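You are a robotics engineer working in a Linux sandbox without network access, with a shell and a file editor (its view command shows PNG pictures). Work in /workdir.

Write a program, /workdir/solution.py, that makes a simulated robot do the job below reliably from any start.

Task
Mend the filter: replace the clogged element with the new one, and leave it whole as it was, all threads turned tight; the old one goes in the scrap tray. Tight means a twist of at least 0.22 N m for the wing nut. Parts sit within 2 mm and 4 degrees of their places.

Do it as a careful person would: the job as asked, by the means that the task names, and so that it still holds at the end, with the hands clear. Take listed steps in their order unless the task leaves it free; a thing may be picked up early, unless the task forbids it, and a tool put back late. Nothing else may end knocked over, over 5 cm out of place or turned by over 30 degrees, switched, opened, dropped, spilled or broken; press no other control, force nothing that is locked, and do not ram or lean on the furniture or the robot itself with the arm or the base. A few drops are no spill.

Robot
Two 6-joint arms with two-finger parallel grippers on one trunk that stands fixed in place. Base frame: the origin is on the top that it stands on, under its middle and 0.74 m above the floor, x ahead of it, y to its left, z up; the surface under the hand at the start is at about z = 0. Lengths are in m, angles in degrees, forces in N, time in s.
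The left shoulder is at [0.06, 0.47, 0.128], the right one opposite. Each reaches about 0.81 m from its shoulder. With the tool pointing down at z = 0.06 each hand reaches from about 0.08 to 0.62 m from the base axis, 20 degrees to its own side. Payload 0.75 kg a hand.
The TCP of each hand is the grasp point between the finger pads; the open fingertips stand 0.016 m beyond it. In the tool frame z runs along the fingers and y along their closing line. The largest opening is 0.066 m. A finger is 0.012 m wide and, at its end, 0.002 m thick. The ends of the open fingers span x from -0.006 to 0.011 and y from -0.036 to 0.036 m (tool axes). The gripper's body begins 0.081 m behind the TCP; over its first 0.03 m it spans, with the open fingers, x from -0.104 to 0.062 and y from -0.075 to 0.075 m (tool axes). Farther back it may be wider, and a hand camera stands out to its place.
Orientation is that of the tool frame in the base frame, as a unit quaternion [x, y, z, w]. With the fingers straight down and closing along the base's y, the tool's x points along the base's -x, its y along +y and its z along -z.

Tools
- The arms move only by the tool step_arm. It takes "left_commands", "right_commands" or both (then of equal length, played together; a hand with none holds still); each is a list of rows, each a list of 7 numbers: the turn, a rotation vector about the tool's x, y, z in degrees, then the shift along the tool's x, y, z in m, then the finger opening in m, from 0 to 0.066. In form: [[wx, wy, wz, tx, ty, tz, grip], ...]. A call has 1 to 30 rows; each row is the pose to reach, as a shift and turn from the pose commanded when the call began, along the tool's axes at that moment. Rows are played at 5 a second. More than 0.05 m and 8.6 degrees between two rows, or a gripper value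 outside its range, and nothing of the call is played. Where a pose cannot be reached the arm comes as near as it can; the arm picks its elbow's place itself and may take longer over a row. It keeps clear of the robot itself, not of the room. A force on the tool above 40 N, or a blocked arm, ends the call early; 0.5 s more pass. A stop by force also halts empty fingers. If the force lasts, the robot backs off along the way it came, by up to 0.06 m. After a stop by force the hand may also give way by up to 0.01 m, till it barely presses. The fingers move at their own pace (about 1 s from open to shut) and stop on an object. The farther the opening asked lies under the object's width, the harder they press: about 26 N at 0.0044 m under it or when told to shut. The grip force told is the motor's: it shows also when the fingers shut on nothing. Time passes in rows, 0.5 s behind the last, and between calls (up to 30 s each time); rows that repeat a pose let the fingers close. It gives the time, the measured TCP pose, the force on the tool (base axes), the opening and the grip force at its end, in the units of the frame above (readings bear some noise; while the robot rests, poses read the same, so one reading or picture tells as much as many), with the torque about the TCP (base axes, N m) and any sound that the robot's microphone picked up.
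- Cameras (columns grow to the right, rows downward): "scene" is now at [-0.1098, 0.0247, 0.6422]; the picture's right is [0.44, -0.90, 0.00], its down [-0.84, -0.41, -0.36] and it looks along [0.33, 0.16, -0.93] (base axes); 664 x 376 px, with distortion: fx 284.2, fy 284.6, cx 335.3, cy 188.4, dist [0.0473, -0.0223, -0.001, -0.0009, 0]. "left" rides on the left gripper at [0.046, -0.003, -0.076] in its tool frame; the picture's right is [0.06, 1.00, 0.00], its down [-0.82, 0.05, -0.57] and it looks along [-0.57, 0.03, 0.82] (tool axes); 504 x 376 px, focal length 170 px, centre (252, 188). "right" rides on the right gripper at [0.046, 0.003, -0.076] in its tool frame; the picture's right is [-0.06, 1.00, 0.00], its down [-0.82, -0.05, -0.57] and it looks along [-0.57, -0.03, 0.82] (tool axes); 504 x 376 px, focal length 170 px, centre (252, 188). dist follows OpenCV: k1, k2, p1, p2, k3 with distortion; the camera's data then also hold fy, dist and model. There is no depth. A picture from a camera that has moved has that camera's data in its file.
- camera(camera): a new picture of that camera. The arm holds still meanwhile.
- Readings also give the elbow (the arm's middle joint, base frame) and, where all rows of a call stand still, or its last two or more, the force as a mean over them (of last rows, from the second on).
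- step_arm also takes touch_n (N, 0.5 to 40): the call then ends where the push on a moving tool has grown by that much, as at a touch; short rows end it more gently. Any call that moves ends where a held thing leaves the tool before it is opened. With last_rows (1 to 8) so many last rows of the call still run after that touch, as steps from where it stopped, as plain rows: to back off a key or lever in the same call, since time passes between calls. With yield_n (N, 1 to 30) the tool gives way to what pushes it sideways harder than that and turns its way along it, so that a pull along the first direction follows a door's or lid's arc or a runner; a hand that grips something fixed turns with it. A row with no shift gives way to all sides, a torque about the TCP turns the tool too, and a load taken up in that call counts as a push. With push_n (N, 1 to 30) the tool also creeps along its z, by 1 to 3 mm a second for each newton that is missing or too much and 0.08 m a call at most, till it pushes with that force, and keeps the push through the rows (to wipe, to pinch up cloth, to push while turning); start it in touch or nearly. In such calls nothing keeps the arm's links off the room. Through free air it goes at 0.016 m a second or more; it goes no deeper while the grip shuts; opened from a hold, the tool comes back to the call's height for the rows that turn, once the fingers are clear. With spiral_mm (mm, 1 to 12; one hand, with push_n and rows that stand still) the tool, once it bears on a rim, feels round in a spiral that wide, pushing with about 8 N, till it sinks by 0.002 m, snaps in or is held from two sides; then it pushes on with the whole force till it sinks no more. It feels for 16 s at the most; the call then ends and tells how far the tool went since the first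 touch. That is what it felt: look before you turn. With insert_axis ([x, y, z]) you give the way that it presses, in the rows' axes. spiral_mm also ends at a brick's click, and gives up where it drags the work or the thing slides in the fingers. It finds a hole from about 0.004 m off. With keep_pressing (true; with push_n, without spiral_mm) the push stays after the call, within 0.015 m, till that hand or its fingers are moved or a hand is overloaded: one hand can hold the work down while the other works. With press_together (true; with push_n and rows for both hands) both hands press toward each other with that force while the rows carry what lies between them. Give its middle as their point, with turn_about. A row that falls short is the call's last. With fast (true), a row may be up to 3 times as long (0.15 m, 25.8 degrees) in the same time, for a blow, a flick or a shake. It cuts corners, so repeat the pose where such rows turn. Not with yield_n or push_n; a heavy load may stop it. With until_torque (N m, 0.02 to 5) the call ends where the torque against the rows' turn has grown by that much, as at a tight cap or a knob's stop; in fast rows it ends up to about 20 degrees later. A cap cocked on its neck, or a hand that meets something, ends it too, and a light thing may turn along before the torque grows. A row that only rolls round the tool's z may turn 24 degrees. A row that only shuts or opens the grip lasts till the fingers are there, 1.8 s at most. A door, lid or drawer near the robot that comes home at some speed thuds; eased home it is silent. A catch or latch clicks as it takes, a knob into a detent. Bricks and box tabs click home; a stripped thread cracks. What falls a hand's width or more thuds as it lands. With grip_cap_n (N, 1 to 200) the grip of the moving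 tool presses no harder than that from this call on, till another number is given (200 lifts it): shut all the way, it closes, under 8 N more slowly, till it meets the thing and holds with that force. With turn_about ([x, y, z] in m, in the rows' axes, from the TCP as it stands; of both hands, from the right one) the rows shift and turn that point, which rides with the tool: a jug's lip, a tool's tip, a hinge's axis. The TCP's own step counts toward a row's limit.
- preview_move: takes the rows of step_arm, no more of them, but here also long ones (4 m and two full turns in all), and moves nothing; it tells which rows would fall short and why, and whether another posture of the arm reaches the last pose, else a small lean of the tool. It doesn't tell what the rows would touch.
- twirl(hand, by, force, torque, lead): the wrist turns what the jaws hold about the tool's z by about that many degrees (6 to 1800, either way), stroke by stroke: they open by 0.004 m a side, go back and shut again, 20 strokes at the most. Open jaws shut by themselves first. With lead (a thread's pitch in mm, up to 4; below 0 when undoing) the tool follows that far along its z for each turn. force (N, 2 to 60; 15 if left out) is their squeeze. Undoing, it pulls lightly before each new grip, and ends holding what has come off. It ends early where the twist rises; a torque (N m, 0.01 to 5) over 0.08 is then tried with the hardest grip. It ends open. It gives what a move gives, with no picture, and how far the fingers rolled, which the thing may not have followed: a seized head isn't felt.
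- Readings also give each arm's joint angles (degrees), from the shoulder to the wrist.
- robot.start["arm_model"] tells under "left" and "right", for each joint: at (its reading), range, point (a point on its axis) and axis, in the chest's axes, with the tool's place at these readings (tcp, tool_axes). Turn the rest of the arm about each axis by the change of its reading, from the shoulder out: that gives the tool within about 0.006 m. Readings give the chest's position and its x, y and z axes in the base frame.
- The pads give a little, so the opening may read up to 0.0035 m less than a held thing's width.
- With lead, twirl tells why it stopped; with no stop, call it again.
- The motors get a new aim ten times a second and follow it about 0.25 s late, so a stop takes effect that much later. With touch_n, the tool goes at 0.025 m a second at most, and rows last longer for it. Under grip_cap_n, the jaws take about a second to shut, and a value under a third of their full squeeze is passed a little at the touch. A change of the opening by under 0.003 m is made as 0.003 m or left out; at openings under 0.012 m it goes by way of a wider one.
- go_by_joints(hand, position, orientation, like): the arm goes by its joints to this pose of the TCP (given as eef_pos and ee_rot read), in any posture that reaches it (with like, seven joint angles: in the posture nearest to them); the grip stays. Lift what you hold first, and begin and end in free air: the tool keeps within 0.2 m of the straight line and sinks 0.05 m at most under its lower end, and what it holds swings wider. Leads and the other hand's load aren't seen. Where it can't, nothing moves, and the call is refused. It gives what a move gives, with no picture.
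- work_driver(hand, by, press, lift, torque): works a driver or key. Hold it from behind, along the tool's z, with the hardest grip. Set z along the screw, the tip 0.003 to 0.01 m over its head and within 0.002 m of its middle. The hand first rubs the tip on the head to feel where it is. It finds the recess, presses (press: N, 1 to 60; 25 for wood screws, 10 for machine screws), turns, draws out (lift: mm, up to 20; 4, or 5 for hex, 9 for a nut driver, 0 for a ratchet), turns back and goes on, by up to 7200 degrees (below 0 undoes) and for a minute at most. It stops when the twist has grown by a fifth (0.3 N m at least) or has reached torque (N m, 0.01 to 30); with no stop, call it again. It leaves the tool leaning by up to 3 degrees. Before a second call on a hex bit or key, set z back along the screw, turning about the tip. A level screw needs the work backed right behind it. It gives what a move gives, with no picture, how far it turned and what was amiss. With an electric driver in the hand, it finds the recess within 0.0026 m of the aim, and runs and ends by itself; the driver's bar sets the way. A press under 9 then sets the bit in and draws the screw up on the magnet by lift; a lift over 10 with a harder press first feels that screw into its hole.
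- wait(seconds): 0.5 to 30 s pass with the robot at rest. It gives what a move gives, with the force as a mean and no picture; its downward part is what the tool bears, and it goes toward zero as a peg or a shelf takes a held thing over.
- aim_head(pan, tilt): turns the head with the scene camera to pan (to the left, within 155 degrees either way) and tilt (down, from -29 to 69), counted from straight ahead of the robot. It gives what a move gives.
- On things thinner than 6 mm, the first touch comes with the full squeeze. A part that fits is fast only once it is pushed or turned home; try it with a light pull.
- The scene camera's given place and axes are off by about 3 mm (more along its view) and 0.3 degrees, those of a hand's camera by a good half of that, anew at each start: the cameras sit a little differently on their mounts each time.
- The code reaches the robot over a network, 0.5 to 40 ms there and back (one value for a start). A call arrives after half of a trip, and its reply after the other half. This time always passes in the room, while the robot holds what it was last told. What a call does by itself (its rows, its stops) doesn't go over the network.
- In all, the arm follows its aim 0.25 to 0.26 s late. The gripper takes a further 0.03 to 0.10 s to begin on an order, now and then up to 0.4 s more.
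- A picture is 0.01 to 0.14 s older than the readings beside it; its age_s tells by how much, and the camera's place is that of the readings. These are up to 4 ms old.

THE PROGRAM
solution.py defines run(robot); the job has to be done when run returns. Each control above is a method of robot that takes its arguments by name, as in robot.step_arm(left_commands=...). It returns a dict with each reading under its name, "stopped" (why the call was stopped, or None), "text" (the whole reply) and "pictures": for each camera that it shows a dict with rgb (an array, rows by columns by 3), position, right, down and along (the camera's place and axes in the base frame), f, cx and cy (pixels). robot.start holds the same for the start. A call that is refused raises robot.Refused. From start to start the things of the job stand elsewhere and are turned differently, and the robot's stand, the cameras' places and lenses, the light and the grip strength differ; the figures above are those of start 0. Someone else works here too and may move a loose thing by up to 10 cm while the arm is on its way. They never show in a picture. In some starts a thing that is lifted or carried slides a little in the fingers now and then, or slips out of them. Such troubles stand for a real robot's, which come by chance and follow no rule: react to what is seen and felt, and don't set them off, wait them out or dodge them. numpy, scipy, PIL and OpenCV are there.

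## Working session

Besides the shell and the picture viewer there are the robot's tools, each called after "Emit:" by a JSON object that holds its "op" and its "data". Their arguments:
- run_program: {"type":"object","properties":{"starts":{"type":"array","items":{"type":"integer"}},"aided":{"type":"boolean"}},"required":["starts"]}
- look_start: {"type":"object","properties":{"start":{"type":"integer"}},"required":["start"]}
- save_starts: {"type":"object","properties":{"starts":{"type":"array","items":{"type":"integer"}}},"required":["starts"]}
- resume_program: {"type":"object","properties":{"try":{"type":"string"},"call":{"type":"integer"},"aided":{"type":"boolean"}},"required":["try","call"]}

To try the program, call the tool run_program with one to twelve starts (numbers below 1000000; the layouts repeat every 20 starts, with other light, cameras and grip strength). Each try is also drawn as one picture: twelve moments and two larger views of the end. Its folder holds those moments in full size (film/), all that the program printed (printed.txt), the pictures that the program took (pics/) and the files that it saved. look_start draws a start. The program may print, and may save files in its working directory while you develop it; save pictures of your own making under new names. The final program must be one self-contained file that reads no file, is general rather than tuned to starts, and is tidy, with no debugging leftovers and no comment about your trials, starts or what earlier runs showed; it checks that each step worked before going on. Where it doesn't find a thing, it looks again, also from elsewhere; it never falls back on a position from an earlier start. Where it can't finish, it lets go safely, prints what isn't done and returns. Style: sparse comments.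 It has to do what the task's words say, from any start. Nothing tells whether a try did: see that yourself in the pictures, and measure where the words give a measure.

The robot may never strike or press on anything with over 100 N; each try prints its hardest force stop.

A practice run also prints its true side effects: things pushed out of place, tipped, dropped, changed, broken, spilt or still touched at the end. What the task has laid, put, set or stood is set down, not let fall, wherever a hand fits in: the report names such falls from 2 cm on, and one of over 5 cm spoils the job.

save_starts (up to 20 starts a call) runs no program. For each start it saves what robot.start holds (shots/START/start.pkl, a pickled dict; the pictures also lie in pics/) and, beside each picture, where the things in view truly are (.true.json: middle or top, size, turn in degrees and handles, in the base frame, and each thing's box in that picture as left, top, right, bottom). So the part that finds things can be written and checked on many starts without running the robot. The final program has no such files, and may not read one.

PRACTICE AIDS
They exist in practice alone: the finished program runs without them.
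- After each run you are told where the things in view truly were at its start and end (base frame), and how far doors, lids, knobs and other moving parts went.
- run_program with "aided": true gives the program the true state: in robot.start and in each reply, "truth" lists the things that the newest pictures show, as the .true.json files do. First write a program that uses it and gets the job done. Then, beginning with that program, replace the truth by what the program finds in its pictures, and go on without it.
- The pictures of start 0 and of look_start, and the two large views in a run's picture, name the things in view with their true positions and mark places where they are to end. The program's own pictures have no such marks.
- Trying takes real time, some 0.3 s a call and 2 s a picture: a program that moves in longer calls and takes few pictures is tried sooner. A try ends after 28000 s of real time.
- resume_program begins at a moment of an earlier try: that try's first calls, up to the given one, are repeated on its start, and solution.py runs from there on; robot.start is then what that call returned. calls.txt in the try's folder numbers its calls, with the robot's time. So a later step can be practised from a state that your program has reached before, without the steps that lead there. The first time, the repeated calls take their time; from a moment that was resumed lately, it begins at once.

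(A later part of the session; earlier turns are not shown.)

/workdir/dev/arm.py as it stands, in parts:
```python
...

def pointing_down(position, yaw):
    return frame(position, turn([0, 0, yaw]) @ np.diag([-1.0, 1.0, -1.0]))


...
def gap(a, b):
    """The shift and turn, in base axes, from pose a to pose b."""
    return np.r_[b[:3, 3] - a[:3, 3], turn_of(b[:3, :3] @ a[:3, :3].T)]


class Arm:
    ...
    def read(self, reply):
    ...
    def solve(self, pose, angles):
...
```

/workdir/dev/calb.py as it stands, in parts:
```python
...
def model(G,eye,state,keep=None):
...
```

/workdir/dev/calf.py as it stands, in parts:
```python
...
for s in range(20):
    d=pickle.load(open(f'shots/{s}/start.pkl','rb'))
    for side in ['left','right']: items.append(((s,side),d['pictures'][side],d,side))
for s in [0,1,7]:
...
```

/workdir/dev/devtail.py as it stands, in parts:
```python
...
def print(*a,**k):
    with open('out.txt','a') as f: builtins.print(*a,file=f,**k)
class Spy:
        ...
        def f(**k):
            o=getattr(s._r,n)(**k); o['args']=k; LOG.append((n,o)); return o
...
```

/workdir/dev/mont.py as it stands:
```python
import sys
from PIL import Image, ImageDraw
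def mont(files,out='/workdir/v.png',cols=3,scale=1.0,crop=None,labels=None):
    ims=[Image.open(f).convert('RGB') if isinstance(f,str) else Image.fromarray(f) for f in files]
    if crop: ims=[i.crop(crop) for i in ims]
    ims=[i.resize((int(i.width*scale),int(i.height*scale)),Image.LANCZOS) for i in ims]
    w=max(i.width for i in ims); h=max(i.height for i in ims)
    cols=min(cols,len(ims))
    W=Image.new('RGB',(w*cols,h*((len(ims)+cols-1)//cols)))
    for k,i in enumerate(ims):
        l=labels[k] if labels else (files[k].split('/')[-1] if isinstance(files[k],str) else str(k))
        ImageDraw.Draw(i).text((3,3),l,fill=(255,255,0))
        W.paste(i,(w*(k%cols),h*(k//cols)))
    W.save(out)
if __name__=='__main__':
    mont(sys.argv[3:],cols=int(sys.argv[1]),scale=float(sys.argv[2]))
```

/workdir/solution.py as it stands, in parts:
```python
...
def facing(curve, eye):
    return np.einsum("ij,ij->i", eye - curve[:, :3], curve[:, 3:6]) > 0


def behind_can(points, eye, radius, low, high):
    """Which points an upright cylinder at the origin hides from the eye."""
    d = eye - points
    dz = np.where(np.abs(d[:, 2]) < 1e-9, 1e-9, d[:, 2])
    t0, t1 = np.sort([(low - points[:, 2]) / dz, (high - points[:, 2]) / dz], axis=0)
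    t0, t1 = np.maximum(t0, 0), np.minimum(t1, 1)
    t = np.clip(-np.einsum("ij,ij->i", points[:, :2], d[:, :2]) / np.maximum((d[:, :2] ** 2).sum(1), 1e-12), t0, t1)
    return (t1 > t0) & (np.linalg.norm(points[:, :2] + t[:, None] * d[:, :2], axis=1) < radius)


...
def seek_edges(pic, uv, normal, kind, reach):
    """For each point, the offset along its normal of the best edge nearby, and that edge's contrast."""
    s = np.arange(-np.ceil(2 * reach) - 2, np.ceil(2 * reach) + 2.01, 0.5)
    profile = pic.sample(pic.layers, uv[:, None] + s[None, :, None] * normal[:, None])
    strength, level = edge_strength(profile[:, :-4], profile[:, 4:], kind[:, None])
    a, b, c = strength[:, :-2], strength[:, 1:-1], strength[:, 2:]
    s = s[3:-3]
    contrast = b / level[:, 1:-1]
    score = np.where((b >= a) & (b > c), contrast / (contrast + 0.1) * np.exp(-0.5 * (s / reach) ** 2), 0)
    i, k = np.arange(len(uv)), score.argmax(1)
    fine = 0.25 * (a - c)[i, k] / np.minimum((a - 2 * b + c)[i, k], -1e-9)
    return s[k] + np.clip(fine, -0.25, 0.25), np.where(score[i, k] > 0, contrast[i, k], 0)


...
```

View /workdir/v.png

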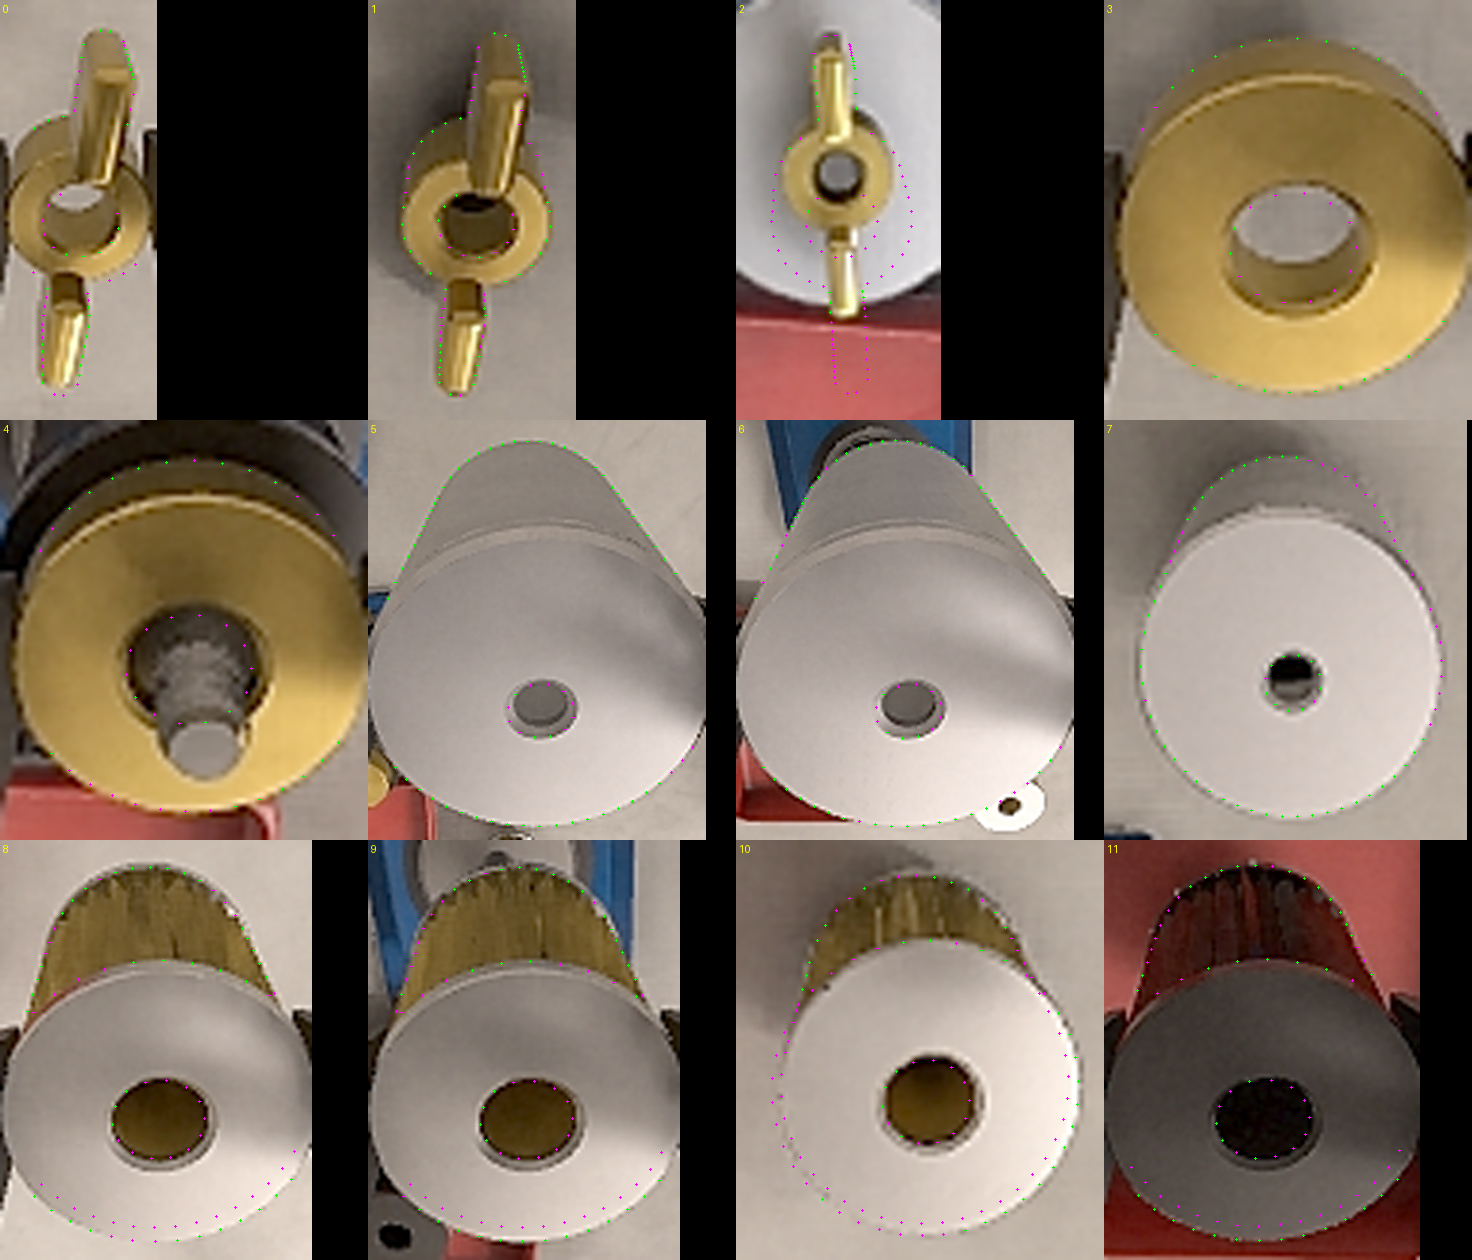

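```bash
cd /workdir && cp dev/core.py dev/core_old.py && cat > dev/core.py <<'E'
"""Replaces the filter's clogged element with the new one."""
import functools
import itertools

import cv2
import numpy as np
from scipy.optimize import least_squares
from scipy.spatial.transform import Rotation as Rot

MM = 0.001
UP = np.array([0.0, 0.0, 1.0])


class Trouble(Exception):
    pass


# Poses are 4 x 4 matrices; small motions are [x, y, z in m, rotation vector in degrees].

def frame(position=(0, 0, 0), axes=None):
    T = np.eye(4)
    T[:3, 3] = position
    if axes is not None:
        T[:3, :3] = axes
    return T


def inv(T):
    return frame(-T[:3, :3].T @ T[:3, 3], T[:3, :3].T)


def carry(T, points):
    return np.asarray(points) @ T[:3, :3].T + T[:3, 3]


def turn(degrees):
    return Rot.from_rotvec(np.radians(degrees)).as_matrix()


def turn_of(axes):
    return np.degrees(Rot.from_matrix(axes).as_rotvec())


def twist(x):
    return frame(x[:3], turn(x[3:]))


def untwist(T):
    return np.r_[T[:3, 3], turn_of(T[:3, :3])]


def moved(T, shift):
    return frame(shift) @ T


def gap(a, b):
    """The shift and turn, in base axes, from pose a to pose b."""
    return np.r_[b[:3, 3] - a[:3, 3], turn_of(b[:3, :3] @ a[:3, :3].T)]


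def upright(position, yaw=0.0):
    return frame(position, turn([0, 0, yaw]))


def heading(v):
    return float(np.degrees(np.arctan2(v[1], v[0])))


def wrapped(degrees, period=360):
    return (degrees + period / 2) % period - period / 2


def unit(v):
    return v / np.maximum(np.linalg.norm(v, axis=-1, keepdims=True), 1e-12)


def norm(v):
    return float(np.linalg.norm(v))


def spread(x, y, z, *degrees):
    return np.array([x * MM, y * MM, z * MM, *degrees])


# Pictures

ANY, BLUE, DARK, BRASS, RED = range(5)
TINTS = np.array([[0, 0, 0], [0, 1, 0], [-1, 0, 0], [0, -1, -1], [0, 0, 1]], np.float32)


class Picture:
    """An undistorted picture, balanced so that the bench is a neutral grey of about 1."""

    def __init__(self, data):
        rgb = np.ascontiguousarray(data["rgb"]).astype(np.float32)
        self.f = np.array([data["f"], data.get("fy", data["f"])])
        self.centre = np.array([data["cx"], data["cy"]]) - 0.5
        if "dist" in data:
            K = np.array([[self.f[0], 0, self.centre[0]], [0, self.f[1], self.centre[1]], [0, 0, 1]])
            rgb = cv2.undistort(rgb, K, np.array(data["dist"], float))
        axes = np.column_stack([data["right"], data["down"], data["along"]])
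        self.camera = frame(data["position"], Rot.from_matrix(axes).as_matrix())
        sample = rgb[::4, ::4].reshape(-1, 3)
        light = sample.mean(1)
        rgb /= np.median(sample[light > np.percentile(light, 55)], axis=0).astype(np.float32)
        r, g, b = np.moveaxis(cv2.GaussianBlur(rgb, (0, 0), 0.7), 2, 0)
        self.light = (r + g + b) / 3
        self.layers = np.dstack([self.light, b - r, r - g])
        self.size = np.array(self.light.shape[::-1])
        self.clear = np.pad(np.ones_like(self.light[3:-3, 3:-3]), 3)
        self.data = data  # DEV

    def pixels(self, points):
        return self.centre + self.f * points[..., :2] / np.maximum(points[..., 2:], 1e-3)

    def project(self, points):
        return self.pixels(carry(inv(self.camera), points))

    def sample(self, image, uv):
        flat = np.clip(uv, -9999, 9999).astype(np.float32).reshape(-1, uv.shape[-2], 2)
        got = cv2.remap(image, flat, None, cv2.INTER_LINEAR, borderMode=cv2.BORDER_REPLICATE)
        return got.reshape(uv.shape[:-1] + image.shape[2:])

    def patch(self, uv):
        """A mask of the convex hull of some pixels."""
        mask = np.zeros(self.light.shape, np.uint8)
        return cv2.fillConvexPoly(mask, cv2.convexHull(np.round(np.clip(uv, -3000, 3000)).astype(np.int32)), 1) > 0

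    @functools.cached_property
    def colours(self):
        """For each kind, the pixels that have its colour."""
        blue, brass, red = (self.layers @ TINTS[kind] / (self.light + 0.15) for kind in (BLUE, BRASS, RED))
        plain = (np.abs(blue) < 0.25) & (np.abs(red) < 0.2)
        return [plain & (self.light > 0.4), blue > 0.45, self.light < 0.5,
                (brass > 0.2) & (brass > red), (red > 0.45) & (red > 2.5 * brass)]

    @functools.cached_property
    def slopes(self):
        smooth = cv2.GaussianBlur(self.layers, (0, 0), 0.6)
        slope = cv2.Sobel(smooth, -1, 1, 0) + 1j * cv2.Sobel(smooth, -1, 0, 1)
        return slope / (8 * (smooth[..., :1] + 0.25))

    @functools.cached_property
    def fields(self):
        """For each kind, the outward direction of such an edge at each pixel; for ANY with its angle doubled."""
        doubled = (self.slopes ** 2).sum(2)
        fields = [doubled / (np.abs(doubled) + 0.012 ** 2)]
        fields += [v / (np.abs(v) + 0.025) for v in (-self.slopes @ tint for tint in TINTS[1:])]
        return [np.dstack([v.real, v.imag]).astype(np.float32) * self.clear[..., None] for v in fields]


# Edge models: each row is a point, its outward direction, the direction along the edge and the kind inside it.

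def edges(points, outward, along, kind):
    n = len(points)
    return np.column_stack([points, np.broadcast_to(outward, (n, 3)), np.broadcast_to(along, (n, 3)), np.full(n, kind)])


def ring(radius, z, count, kind=ANY, centre=(0, 0), sign=1):
    a = (np.arange(count) + 0.5) * 2 * np.pi / count
    out = np.column_stack([np.cos(a), np.sin(a), 0 * a])
    return edges(radius * out + [*centre, z], sign * out, np.cross(UP, out), kind)


def line(a, b, outward, count, kind=ANY):
    a, b = np.array(a, float), np.array(b, float)
    return edges(a + np.outer((np.arange(count) + 0.5) / count, b - a), outward, unit(b - a), kind)


def placed(curve, T):
    return np.hstack([carry(T, curve[:, :3]), curve[:, 3:6] @ T[:3, :3].T, curve[:, 6:9] @ T[:3, :3].T, curve[:, 9:]])


def facing(curve, eye):
    return np.einsum("ij,ij->i", eye - curve[:, :3], curve[:, 3:6]) > 0


def behind_can(points, eye, radius, low, high):
    """Which points an upright cylinder at the origin hides from the eye."""
    d = eye - points
    dz = np.where(np.abs(d[:, 2]) < 1e-9, 1e-9, d[:, 2])
    t0, t1 = np.sort([(low - points[:, 2]) / dz, (high - points[:, 2]) / dz], axis=0)
    t0, t1 = np.maximum(t0, 0), np.minimum(t1, 1)
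    t = np.clip(-np.einsum("ij,ij->i", points[:, :2], d[:, :2]) / np.maximum((d[:, :2] ** 2).sum(1), 1e-12), t0, t1)
    return (t1 > t0) & (np.linalg.norm(points[:, :2] + t[:, None] * d[:, :2], axis=1) < radius)


def behind_box(points, eye, low, high):
    d = eye - points
    d = np.where(np.abs(d) < 1e-9, 1e-9, d)
    t = np.sort([(np.array(low) - points) / d, (np.array(high) - points) / d], axis=0)
    return np.minimum(t[1].min(1), 1) > np.maximum(t[0].max(1), 0)


def project_edges(pic, curve, T):
    curve = placed(curve, T)
    points = curve[:, :3]
    uv = pic.pixels(points)
    normal = unit(pic.pixels(points + 1e-4 * curve[:, 6:9]) - uv)[:, ::-1] * [1, -1]
    out = pic.pixels(points + 1e-4 * curve[:, 3:6]) - uv
    return points, uv, normal * np.where((normal * out).sum(1) < 0, -1, 1)[:, None]


def seek_edges(pic, uv, normal, kind, reach):
    """For each point, the offset along its normal of the best edge nearby, and that edge's contrast."""
    s = np.arange(-np.ceil(2 * reach) - 2, np.ceil(2 * reach) + 2.01, 0.5)
    profile = pic.sample(pic.layers, uv[:, None] + s[None, :, None] * normal[:, None])
    step = profile[:, :-4] - profile[:, 4:]
    strength = np.where(kind[:, None] == ANY, np.linalg.norm(step, axis=2), np.maximum((step * TINTS[kind, None]).sum(2), 0))
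    a, b, c = strength[:, :-2], strength[:, 1:-1], strength[:, 2:]
    s = s[3:-3]
    contrast = b / (0.25 + (profile[:, 1:-5, 0] + profile[:, 5:-1, 0]) / 2)
    score = np.where((b >= a) & (b > c), contrast / (contrast + 0.1) * np.exp(-0.5 * (s / reach) ** 2), 0)
    i, k = np.arange(len(uv)), score.argmax(1)
    fine = 0.25 * (a - c)[i, k] / np.minimum((a - 2 * b + c)[i, k], -1e-9)
    return s[k] + np.clip(fine, -0.25, 0.25), np.where(score[i, k] > 0, contrast[i, k], 0)


class Fit:
    """A model's pose, refined against a picture's edges.

    The model moves in the pivot frame, where deviation is the prior's about the guess.
    share is the part of its visible edge that the picture confirms.
    """

    def __init__(self, pic, model, guess, deviation, pivot=None, start=None, reaches=(3, 2.5, 2, 1.5, 1.2, 1, 1)):
        pivot = guess if pivot is None else pivot
        local = inv(pivot) @ guess
        x = np.zeros(6) if start is None else untwist(inv(pivot) @ start @ inv(local))
        base = inv(pic.camera) @ pivot
        prior = np.diag(1 / deviation ** 2)
        self.pose, self.share = guess, 0.0
        for reach in reaches:
            centre = base @ twist(x)
            curve = model(inv(centre @ local)[:3, 3])
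            points, uv, normal = project_edges(pic, curve, centre @ local)
            seen = (pic.sample(pic.clear, uv) > 0.99) & (points[:, 2] > 0.01)
            if seen.sum() < max(12, 0.3 * len(curve)):
                return
            curve, points, uv, normal = curve[seen], points[seen], uv[seen], normal[seen]
            offset, contrast = seek_edges(pic, uv, normal, curve[:, 9].astype(int), reach)
            pull = normal * pic.f / points[:, 2:]
            pull = np.column_stack([pull, -(pull * points[:, :2]).sum(1) / points[:, 2]])
            J = np.hstack([pull @ base[:3, :3], np.radians(np.cross(points - centre[:3, 3], pull) @ base[:3, :3])])
            trust = np.clip((contrast - 0.025) / 0.08, 0, 1)
            dx = np.zeros(6)
            for _ in range(5):
                w = 2 * trust / (1 + ((offset - J @ dx) / (0.45 * reach)) ** 2) ** 2
                information = J.T @ (w[:, None] * J) + prior
                dx = np.linalg.solve(information, J.T @ (w * offset) - prior @ x)
            x = x + dx
        self.pose = pivot @ twist(x) @ local
        self.share = float(np.mean(trust * (np.abs(offset - J @ dx) < 0.9)))
        self.covariance = np.linalg.inv(information)
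        self.uv = uv
        self.curve, self.normal, self.offset, self.w, self.pic, self.x = curve, normal, offset, w, pic, x  # DEV


def best_shift(pic, model, pose, reach, axes=np.eye(3)[:2]):
    """Slides a model along two axes till its edges lie best on the picture's. Returns the score and the pose."""
    T = inv(pic.camera) @ pose
    curve = model(inv(T)[:3, 3])
    points, _, normal = project_edges(pic, curve, T)
    if points[:, 2].min() < 0.02:
        return 0.0, pose
    steps = np.linspace(-reach, reach, 2 * min(int(reach * pic.f[0] / points[:, 2].mean() / 1.3) + 1, 40) + 1)
    shifts = np.stack(np.meshgrid(steps, steps), -1).reshape(-1, 2) @ axes
    uv = pic.pixels(points + (shifts @ pic.camera[:3, :3])[:, None])
    score = 0
    for kind in np.unique(curve[:, 9]).astype(int):
        chosen = curve[:, 9] == kind
        x, y = normal[chosen].T
        wanted = np.column_stack([x * x - y * y, 2 * x * y] if kind == ANY else [x, y])
        score = score + (pic.sample(pic.fields[kind], uv[:, chosen]) * wanted).sum((1, 2))
    score = score / np.maximum(pic.sample(pic.clear, uv).sum(1), 0.7 * len(curve))
    return float(score.max()), moved(pose, shifts[score.argmax()])
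E
cat > dev/models.py <<'E'


def can_sides(eye, radius, low, high, kind, count):
    distance = norm(eye[:2])
    if distance < 1.05 * radius:
        return np.zeros((0, 10))
    length = (high - low) * distance / norm(eye - [0, 0, (low + high) / 2])
    angles = np.arctan2(eye[1], eye[0]) + np.array([1, -1]) * np.arccos(radius / distance)
    return np.vstack([line(radius * out + low * UP, radius * out + high * UP, out, int(count * length / radius / 6) + 1, kind)
                      for out in np.column_stack([np.cos(angles), np.sin(angles), 0 * angles])])


def can_outline(eye, radius, low, high, kind, count):
    """The outline of an upright cylinder as the eye sees it."""
    rim = ring(radius, 0, count, kind)
    front = facing(rim, eye)
    rims = [(rim + [0, 0, z, 0, 0, up, 0, 0, 0, 0])[front != ((eye[2] - z) * up > 0)] for z, up in ((low, -1), (high, 1))]
    return np.vstack(rims + [can_sides(eye, radius, low, high, kind, count)])


def box_outline(eye, low, high, kind, spacing):
    pieces, corners, axes = [], np.array([low, high]), np.eye(3)
    for k, i, j in itertools.product(range(3), (0, 1), (0, 1)):
        a, b = (k + 1) % 3, (k + 2) % 3
        start = axes[a] * corners[i] + axes[b] * corners[j] + axes[k] * corners[0]
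        first, second = axes[a] * (2 * i - 1), axes[b] * (2 * j - 1)
        if ((eye - start) @ first > 0) != ((eye - start) @ second > 0):
            length = high[k] - low[k]
            pieces.append(line(start, start + axes[k] * length, first + second, int(length / spacing) + 1, kind))
    return np.vstack(pieces)


def rounded(curve, eye, radius):
    side = unit(np.cross(curve[:, 6:9], eye - curve[:, :3]))
    side *= np.sign((side * curve[:, 3:6]).sum(1))[:, None]
    return np.hstack([curve[:, :3] + radius * side, side, curve[:, 6:]])


def beyond(curve, eye):
    return curve[:, :3] + 0.1 * unit(curve[:, :3] - eye)


def hole_edge(eye, radius, low, high, kind):
    """The mouth of a bore, on whichever end the eye sees."""
    if low < eye[2] < high:
        return np.zeros((0, 10))
    return ring(radius, high if eye[2] > high else low, 14, kind)


def round_box(half_x, half_y, corner, kind):
    quarters = []
    for k, (a, b) in enumerate([(half_x, half_y), (half_y, half_x)] * 2):
        quarter = [line([a, corner - b, 0], [a, b - corner, 0], [1, 0, 0], 14, kind), ring(corner, 0, 12, kind, (a - corner, b - corner))[:3]]
        quarters.append(placed(np.vstack(quarter), upright([0, 0, 0], 90 * k)))
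    return np.vstack(quarters)


PLATE = round_box(46.1 * MM, 55.8 * MM, 6.1 * MM, BLUE)
TRAY_RIM = round_box(55 * MM, 70 * MM, 8 * MM, RED)
SCREWS_AND_GASKET = np.vstack([ring(4.7 * MM, 6.6 * MM, 8, BLUE, (i * 37.85 * MM, j * 47.85 * MM), -1) for i in (1, -1) for j in (1, -1)]
                              + [ring(29.7 * MM, 25 * MM, 40, BLUE, sign=-1)])


def base_edges(eye):
    plate = PLATE.copy()
    plate[:, 2] = np.where(facing(plate, eye), 0, 5.4 * MM)
    curve = np.vstack([plate, SCREWS_AND_GASKET])
    points = curve[:, :3]
    block = behind_box(points, eye, [-0.036, -0.036, 0], [0.036, 0.036, 0.024])
    ports = behind_box(points, eye, [-0.009, -0.056, 0.008], [0.009, 0.056, 0.025])
    return curve[~(block | ports | behind_can(points, eye, 0.025, 0.03, 0.035))]


def tray_edges(eye):
    rim = TRAY_RIM.copy()
    rim[:, 2] = np.where(facing(rim, eye), 0, 0.03)
    return rim


def nut_edges(eye, G=(9, 0, 12, 4.6, 9, 20, 1.2, 5, 19, 1.0)):
    r, z0, z1, hole, x0, x1, y, w0, w1, rr = np.array(G) * MM
    wings = [(np.array([x0, -y, w0]), np.array([x1, y, w1])), (np.array([-x1, -y, w0]), np.array([-x0, y, w1]))]
    hub = np.vstack([can_outline(eye, r, z0, z1, BRASS, 28), hole_edge(eye, hole, z0, z1, DARK)])
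    pieces = []
    for low, high in wings:
        hub = hub[~behind_box(np.where(hub[:, 9:] == BRASS, beyond(hub, eye), hub[:, :3]), eye, low - 1.6 * rr, high + 1.6 * rr)]
        wing = rounded(box_outline(eye, low, high, BRASS, 1.7 * MM), eye, rr)
        pieces.append(wing[~behind_can(beyond(wing, eye), eye, r + 0.6 * MM, z0, z1)])
    return np.vstack([hub, *pieces])


def collar_edges(eye, G=(17, 0, 10, 6.8)):
    r, z0, z1, hole = np.array(G) * MM
    return np.vstack([can_outline(eye, r, z0, z1, BRASS, 44), hole_edge(eye, hole, z0, z1, ANY)])


def element_edges(eye, kind, G=(21, 0, 1.5, 54.5, 56, 6.6, 19.5)):
    r, z0, z1, z2, z3, hole, pleats = np.array(G) * MM
    curve = np.vstack([can_outline(eye, r, z0, z1, ANY, 40), can_outline(eye, r, z2, z3, ANY, 40), can_sides(eye, pleats, z1, z2, kind, 40)])
    hidden = [behind_can(curve[:, :3], eye, radius - 0.5 * MM, low, high) for radius, low, high in ((r, z0, z1), (pleats, z1, z2), (r, z2, z3))]
    return np.vstack([curve[~np.any(hidden, axis=0)], hole_edge(eye, hole, z0, z3, DARK)])


def cover_edges(eye, G=(27, 1, 76, 1.0, 5.7, 78)):
    r, z0, z1, rr, hole, top = np.array(G) * MM
    return np.vstack([rounded(can_outline(eye, r, z0, z1, ANY, 56), eye, rr), hole_edge(eye, hole, -np.inf, top, DARK)])


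def finger_edges(opening):
    front, back, heel, nail, bend, knuckle = np.array(
        [[6.3, 0.2, 16.1], [-1.9, 0.0, 15.75], [-26.2, 6.7, -51.3], [7.4, 2.0, 17.1], [18.8, 24.7, -37.7], [24.25, 0, -43.96]]
    ) * MM + [0, opening / 2, 0]
    one = np.vstack([
        line(0.85 * front + 0.15 * back, 0.15 * front + 0.85 * back, [0, -1, 0], 5, DARK),
        line(0.97 * back + 0.03 * heel, 0.1 * back + 0.9 * heel, [0, -1, 0], 24, DARK),
        line(0.96 * nail + 0.04 * bend, 0.15 * nail + 0.85 * bend, [1, 0, 0.5], 24, DARK),
        line(knuckle + [0, 0.019, 0], knuckle + [0, 0.025, 0], [1, 0, 1], 8, DARK),
    ])
    return np.vstack([one, placed(one, np.diag([1.0, -1, 1, 1]))])


def finger_mask(pic, tool, opening):
    outline = np.array([[7.5, -1, 17.5], [-3, -1, 17], [-28, 5.5, -51], [-45, 6, -80], [10, 45, -70], [27, 45, -44],
                        [25, 20, -43], [19.5, 24, -36], [8.5, 2.5, 18]]) * MM + [0, opening / 2, 0]
    mask = np.zeros(pic.light.shape, np.uint8)
    for side in (1, -1):
        uv = pic.project(carry(tool, outline * [1, side, 1]))
        cv2.fillPoly(mask, [np.round(np.clip(uv, -3000, 3000)).astype(np.int32)], 1)
    return cv2.dilate(mask, np.ones((3, 3), np.uint8)) > 0


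class Thing:
    """Something that the cameras can find. Its frame is at the middle of its foot."""

    def __init__(self, name, radius, height, model, colour, coloured, yaws=(0,)):
        self.name, self.radius, self.height = name, radius, height
        self.model, self.colour, self.coloured, self.yaws = model, colour, coloured, yaws
        self.pose = None

    @property
    def middle(self):
        return carry(self.pose, [0, 0, self.height / 2])

    def looks_right(self, pic, fit):
        inside = pic.patch(fit.uv) & (pic.clear > 0)
        return inside.any() and pic.colours[self.colour][inside].mean() >= self.coloured

    def search(self, pic, places, reach, attitudes=None):
        """The best fit on the bench within reach of any of these places, or None."""
        attitudes = attitudes or [upright([0, 0, 0], yaw) for yaw in self.yaws]
        corners = np.array(list(itertools.product((-1, 1), (-1, 1), (0, 1)))) * [reach, reach, self.height]
        guesses = []
        for place in places:
            if (pic.colours[self.colour] & pic.patch(pic.project(corners + place)) & (pic.clear > 0)).sum() >= 6:
                guesses += [best_shift(pic, self.model, moved(attitude, place), reach) for attitude in attitudes]
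        guesses.sort(key=lambda guess: -guess[0])
        found = []
        for score, pose in guesses[:6]:
            if score > 0.15:
                free_yaw = 10 if len(self.yaws) > 1 or pose[2, 2] ** 2 < 0.5 else 0.01
                fit = Fit(pic, self.model, pose, spread(6, 6, 1.5, 0.4, 0.4, free_yaw), frame(carry(pose, [0, 0, self.height / 2])))
                if fit.share > 0.3 and self.looks_right(pic, fit):
                    fit.score = best_shift(pic, self.model, fit.pose, 0)[0]
                    found.append(fit)
        return max(found, key=lambda fit: fit.score, default=None)


def places_around(centre, radius, reach):
    """Places whose squares of this reach cover a disc."""
    steps = np.arange(-np.ceil(radius / reach / 2), np.ceil(radius / reach / 2) + 1) * 2 * reach
    return [np.array([centre[0] + x, centre[1] + y, 0]) for x in steps for y in steps if np.hypot(x, y) < radius + reach]
E
cat > dev/vis.py <<'E'
import numpy as np, cv2, pickle, json, glob, sys, time
sys.path.insert(0,'/workdir/dev')
from mont import mont
np.set_printoptions(precision=2, suppress=True, linewidth=180)
for _f in ['core','models','arm','job']:
    try: exec(compile(open(f'/workdir/dev/{_f}.py').read(),f'/workdir/dev/{_f}.py','exec'))
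    except FileNotFoundError: pass
def gam(a): return (255*(a/255.)**.7).astype(np.uint8)
def zoom(rgb,box,s,pts=None):
    x0,y0,x1,y1=box
    im=cv2.resize(np.ascontiguousarray(rgb[y0:y1,x0:x1]),None,fx=s,fy=s,interpolation=cv2.INTER_CUBIC)
    cols=[(0,255,0),(255,0,255),(0,255,255),(255,255,0),(255,0,0)]
    for k,P in enumerate(pts or []):
        for u,v in P:
            if np.isfinite(u) and abs(u)<5000 and abs(v)<5000: cv2.circle(im,(int(round((u-x0+.5)*s-.5)),int(round((v-y0+.5)*s-.5))),1,cols[k%5],-1)
    return im
def loadpics(run,cam='right'):
    L=pickle.load(open(run+'/log.pkl','rb')); out=[]; last=None
    for tag,o in L:
        if 'right_eef_pos' in o: last=o
        if cam in o.get('pictures',{}): out.append((tag,o['pictures'][cam],last,o))
    return out
def toolpose(o,side='right'): return frame(o[side+'_eef_pos'],Rot.from_quat(o[side+'_ee_rot']).as_matrix())
def rawrgb(data):
    rgb=np.ascontiguousarray(data['rgb'])
    if 'dist' in data: rgb=cv2.undistort(rgb,np.array([[data['f'],0,data['cx']-.5],[0,data['fy'],data['cy']-.5],[0,0,1]]),np.array(data['dist'],float))
    return rgb
def showfit(fit,pad=8,size=380):
    uv=fit.uv; rgb=rawrgb(fit.pic.data)
    lo=np.maximum(uv.min(0)-pad,0).astype(int); hi=np.minimum(uv.max(0)+pad,rgb.shape[1::-1]).astype(int)
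    good=fit.w>0.5
    return zoom(gam(rgb),(*lo,*hi),size/max(hi-lo),[uv[good],uv[~good]])
E
mv dev/arm.py dev/arm_old.py
cat > /tmp/a.py <<'E'
from vis import *
base=Thing('filter',.07,.03,base_edges,BLUE,.25,range(0,180,15))
def fm(eye):
    c=base_edges(eye); c=c[~behind_can(c[:,:3],eye,.0285,.028,.106)]
    return np.vstack([c,placed(cover_edges(eye-[0,0,.028]),frame([0,0,.028]))])
base.model=fm
tray=Thing('scrap tray',.089,.03,tray_edges,RED,.5,range(0,180,12))
new=Thing('new element',.021,.056,lambda e:element_edges(e,BRASS),BRASS,.1)
ims=[]
for s in range(20):
    d=pickle.load(open(f'shots/{s}/start.pkl','rb')); pic=Picture(d['pictures']['scene'])
    tr=json.load(open(glob.glob(f'shots/{s}/pics/*scene.true.json')[0])); tr=tr if isinstance(tr,list) else tr['things']
    out=f'{s:2d}'
    for th,nm in [(base,'filter cover'),(tray,'scrap tray'),(new,'new element')]:
        t=time.time(); f=th.search(pic,places_around([.27,-.03],.42,.025),.025); t=time.time()-t
        c=[x for x in tr if x['name']==nm and 'centre' in x]
        if f is None: out+=' | NONE'; continue
        e=(f.pose[:2,3]-c[0]['centre'][:2])*1000 if c else f.pose[:2,3]
        out+=f' | {e.round(1 if c else 2)} {heading(f.pose[:,0]):.0f} sh {f.share:.2f} sc {f.score:.2f} col {pic.colours[th.colour][pic.patch(f.uv)].mean():.2f} {t:.1f}s'
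    print(out)
E
./py /tmp/a.py
```

```text
 0 | [-0.1  2.9] -0 sh 0.64 sc 0.57 col 0.34 2.0s | [-2.8  2.3] 114 sh 0.72 sc 0.74 col 0.85 0.4s | [-2.2  2.8] -0 sh 0.62 sc 0.69 col 0.32 0.3s
 1 | [2.2 4.8] 1 sh 0.64 sc 0.58 col 0.33 1.7s | [4.3 5.9] 81 sh 0.68 sc 0.82 col 0.89 0.4s | [0.4 4.9] 0 sh 0.76 sc 0.73 col 0.31 0.2s
 2 | [5.1 5.7] -0 sh 0.64 sc 0.53 col 0.33 3.4s | [0.16 0.08] 68 sh 0.53 sc 0.79 col 0.87 0.5s | [3.9 6.1] 0 sh 0.63 sc 0.69 col 0.32 0.3s
 3 | [-4.9 -6. ] 0 sh 0.68 sc 0.58 col 0.33 1.7s | [-5.8 -6.6] 130 sh 0.72 sc 0.76 col 0.86 0.4s | [-7.2 -5.8] 0 sh 0.72 sc 0.66 col 0.35 0.2s
 4 | [-2.6 -3.6] -1 sh 0.68 sc 0.59 col 0.30 1.8s | [-5.9 -2.7] 172 sh 0.71 sc 0.81 col 0.88 0.5s | [-3.8 -3. ] 0 sh 0.68 sc 0.69 col 0.29 0.3s
 5 | [-4.1  0.9] -0 sh 0.76 sc 0.59 col 0.33 1.7s | [2.5 3.9] 125 sh 0.56 sc 0.77 col 0.83 0.3s | [-5.9  1.8] 0 sh 0.73 sc 0.70 col 0.34 0.2s
 6 | [4.4 2.3] 2 sh 0.63 sc 0.55 col 0.32 0.9s | [6.  4.2] 1 sh 0.74 sc 0.82 col 0.90 0.4s | [4.4 2.2] -0 sh 0.75 sc 0.71 col 0.36 0.2s
 7 | [ 1. -5.] -1 sh 0.78 sc 0.56 col 0.34 1.7s | [-0.4 -5.2] 73 sh 0.51 sc 0.74 col 0.83 0.4s | [-0.7 -5.1] 0 sh 0.70 sc 0.67 col 0.31 0.3s
 8 | [-4.8 -7.1] -0 sh 0.74 sc 0.66 col 0.34 4.6s | [0.25 0.  ] 103 sh 0.71 sc 0.75 col 0.86 0.9s | [-6.2 -4.6] 0 sh 0.61 sc 0.64 col 0.27 0.5s
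 9 | [ 2.6 -1.7] 1 sh 0.72 sc 0.63 col 0.34 2.4s | [ 5.2 -0.4] 7 sh 0.66 sc 0.82 col 0.89 0.7s | [-0.5 -0.9] 0 sh 0.63 sc 0.66 col 0.29 0.4s
10 | [-1.3 -1.6] -0 sh 0.62 sc 0.58 col 0.31 2.6s | [-3.9 -3.1] 122 sh 0.71 sc 0.73 col 0.83 0.7s | [-1.2 -0.5] 0 sh 0.73 sc 0.71 col 0.21 0.4s
11 | [ 2.1 -0.6] 1 sh 0.65 sc 0.57 col 0.31 1.9s | [-0.6  1.3] 111 sh 0.72 sc 0.79 col 0.88 0.8s | [-0.   0.3] 0 sh 0.66 sc 0.63 col 0.36 0.4s
12 | [1.3 4.3] -0 sh 0.77 sc 0.52 col 0.33 2.8s | [0.39 0.02] 98 sh 0.63 sc 0.75 col 0.85 0.4s | [2.  2.4] 0 sh 0.47 sc 0.54 col 0.32 0.2s
13 | [-2.2 -2.6] 180 sh 0.72 sc 0.57 col 0.34 2.2s | [-1.6 -1.5] 75 sh 0.51 sc 0.76 col 0.83 0.5s | [-2.2 -2.6] -0 sh 0.71 sc 0.73 col 0.29 0.2s
14 | [-4.4 -3.4] 0 sh 0.65 sc 0.59 col 0.34 2.5s | [-8.4 -5.6] 74 sh 0.51 sc 0.73 col 0.79 0.7s | [-4.4 -3.1] 0 sh 0.72 sc 0.71 col 0.25 0.4s
15 | [5.9 4.6] 2 sh 0.55 sc 0.53 col 0.28 1.0s | [4.7 6.9] 94 sh 0.71 sc 0.77 col 0.86 0.4s | [6. 5.] -0 sh 0.67 sc 0.60 col 0.33 0.2s
16 | [-8.9  2.6] 0 sh 0.74 sc 0.62 col 0.35 2.1s | [-10.3   1. ] 105 sh 0.71 sc 0.73 col 0.82 0.4s | [-9.1  2.3] 0 sh 0.72 sc 0.72 col 0.27 0.3s
17 | [ 1.8 -0.2] 0 sh 0.68 sc 0.61 col 0.33 1.5s | [0.31 0.11] 59 sh 0.54 sc 0.78 col 0.84 0.4s | [0.1 0.8] 0 sh 0.68 sc 0.60 col 0.37 0.2s
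18 | [-1.3 -3.3] 0 sh 0.68 sc 0.61 col 0.34 2.7s | [-4.2 -3.7] 117 sh 0.71 sc 0.75 col 0.85 0.7s | [-3.8 -2.7] 0 sh 0.74 sc 0.69 col 0.37 0.3s
19 | [-3.3 -2.5] -0 sh 0.70 sc 0.60 col 0.33 2.8s | [0.24 0.1 ] 98 sh 0.72 sc 0.74 col 0.85 0.5s | [-4.  -1.9] -0 sh 0.56 sc 0.63 col 0.30 0.3s
```

```bash
cd /workdir && cat > /tmp/a.py <<'E'
from vis import *
P=loadpics('runs/007_start1')
for it in P[:5]:
    print(it[2]['right_ee_rot'], untwist(inv(toolpose(it[2]))@Picture(it[1]).camera)*[1000,1000,1000,1,1,1], it[1]['position'])
L=pickle.load(open('runs/005_start4/log.pkl','rb'))
for t,o in L:
    if o.get('stopped'): print(t,o['stopped'],'|',o['text'][:900]); print([k for k in o]); break
print(L[0][1]['arm_model']['right']['range'], L[0][1]['arm_model']['right']['axis'])
E
./py /tmp/a.py; cat runs/006_start4/printed.txt | tail -5 | cut -c1-600
```

```text
[-0.002, 1.0, -0.006, -0.006] [ 45.71   2.36 -76.49 -26.86 -28.6   90.29] [ 0.23 -0.22  0.4 ]
[-0.002, 1.0, -0.006, -0.006] [ 45.71   2.36 -76.49 -26.86 -28.6   90.29] [ 0.23 -0.22  0.4 ]
[-0.703, 0.711, 0.001, -0.003] [ 46.74   2.1  -75.86 -26.85 -28.52  90.16] [ 0.36 -0.17  0.32]
[-0.704, 0.71, 0.001, -0.008] [ 46.77   2.38 -76.21 -26.77 -28.58  90.26] [ 0.36 -0.17  0.26]
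[0.965, -0.263, -0.002, 0.007] [ 47.21   2.67 -76.48 -26.85 -28.56  90.28] [ 0.4  -0.15  0.26]
rel stopped in row 9 (right hand): the force on the tool changed by as much as was asked; the commanded pose now lies on the row's line, as far along as the tool got | clock: 99.4
left_eef_pos: [0.3001, 0.4696, 0.3236]
left_ee_rot: [0.0, 1.0, 0.001, -0.01]
left_ft_force: [-0.5, -0.1, 0.5]
left_ft_torque: [0.01, -0.01, 0.06]
left_gripper_width: 0.066
left_finger_force: 0.0
left_joint angles: [0.2, -19.0, 0.0, 91.1, -0.1, 109.1, 0.1]
left_elbow: [0.0178, 0.4701, 0.431]
right_eef_pos: [0.3031, -0.3093, 0.0221]
right_ee_rot: [-0.705, 0.709, 0.0, 0.004]
right_ft_force: [1.0, -0.1, -1.1]
right_ft_torque: [0.18, -0.07, 0.02]
right_gripper_width: 0.0167
right_finger_force: 32.1
right_joint angles: [33.4, 2.0, 0.0, 130.9, 0.0, 46.7, -56.3]
right_elbow: [0.1181, -0.431, 0.426]
right joints allow a turn about the tool's z of: [230.0, -120.0]
chest position: [-0.0, 0.0, 0.128]
chest axes: [[1.0, 0.0, 0.0], [0.0, 1.0, 0.0], [0.0, 0.0, 1.0]]
head pan, tilt: [15.3, 68.5]
stopped in row 9 (right hand): the force on the tool changed by as much as was asked; the command
['stopped', 'text', 'clock', 'left_eef_pos', 'left_ee_rot', 'left_ft_force', 'left_ft_torque', 'left_gripper_width', 'left_finger_force', 'left_joint angles', 'left_elbow', 'right_eef_pos', 'right_ee_rot', 'right_ft_force', 'right_ft_torque', 'right_gripper_width', 'right_finger_force', 'right_joint angles', 'right_elbow', "right joints allow a turn about the tool's z of", 'chest position', 'chest axes', 'head pan, tilt', 'stopped in row 9 (right hand)', 'truth', 'pictures']
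[[-175.0, 175.0], [-104.0, 70.0], [0.0, 0.0], [2.0, 178.0], [-175.0, 175.0], [-105.0, 126.0], [-175.0, 175.0]] [[0.0, 0.0, 1.0], [-0.6064, 0.7952, 0.0], [0.0, 0.0, 0.0], [-0.6064, 0.7952, 0.0], [0.7531, 0.5743, 0.3211], [-0.6061, 0.7954, -0.0011], [-0.0151, -0.0128, -0.9998]]
```

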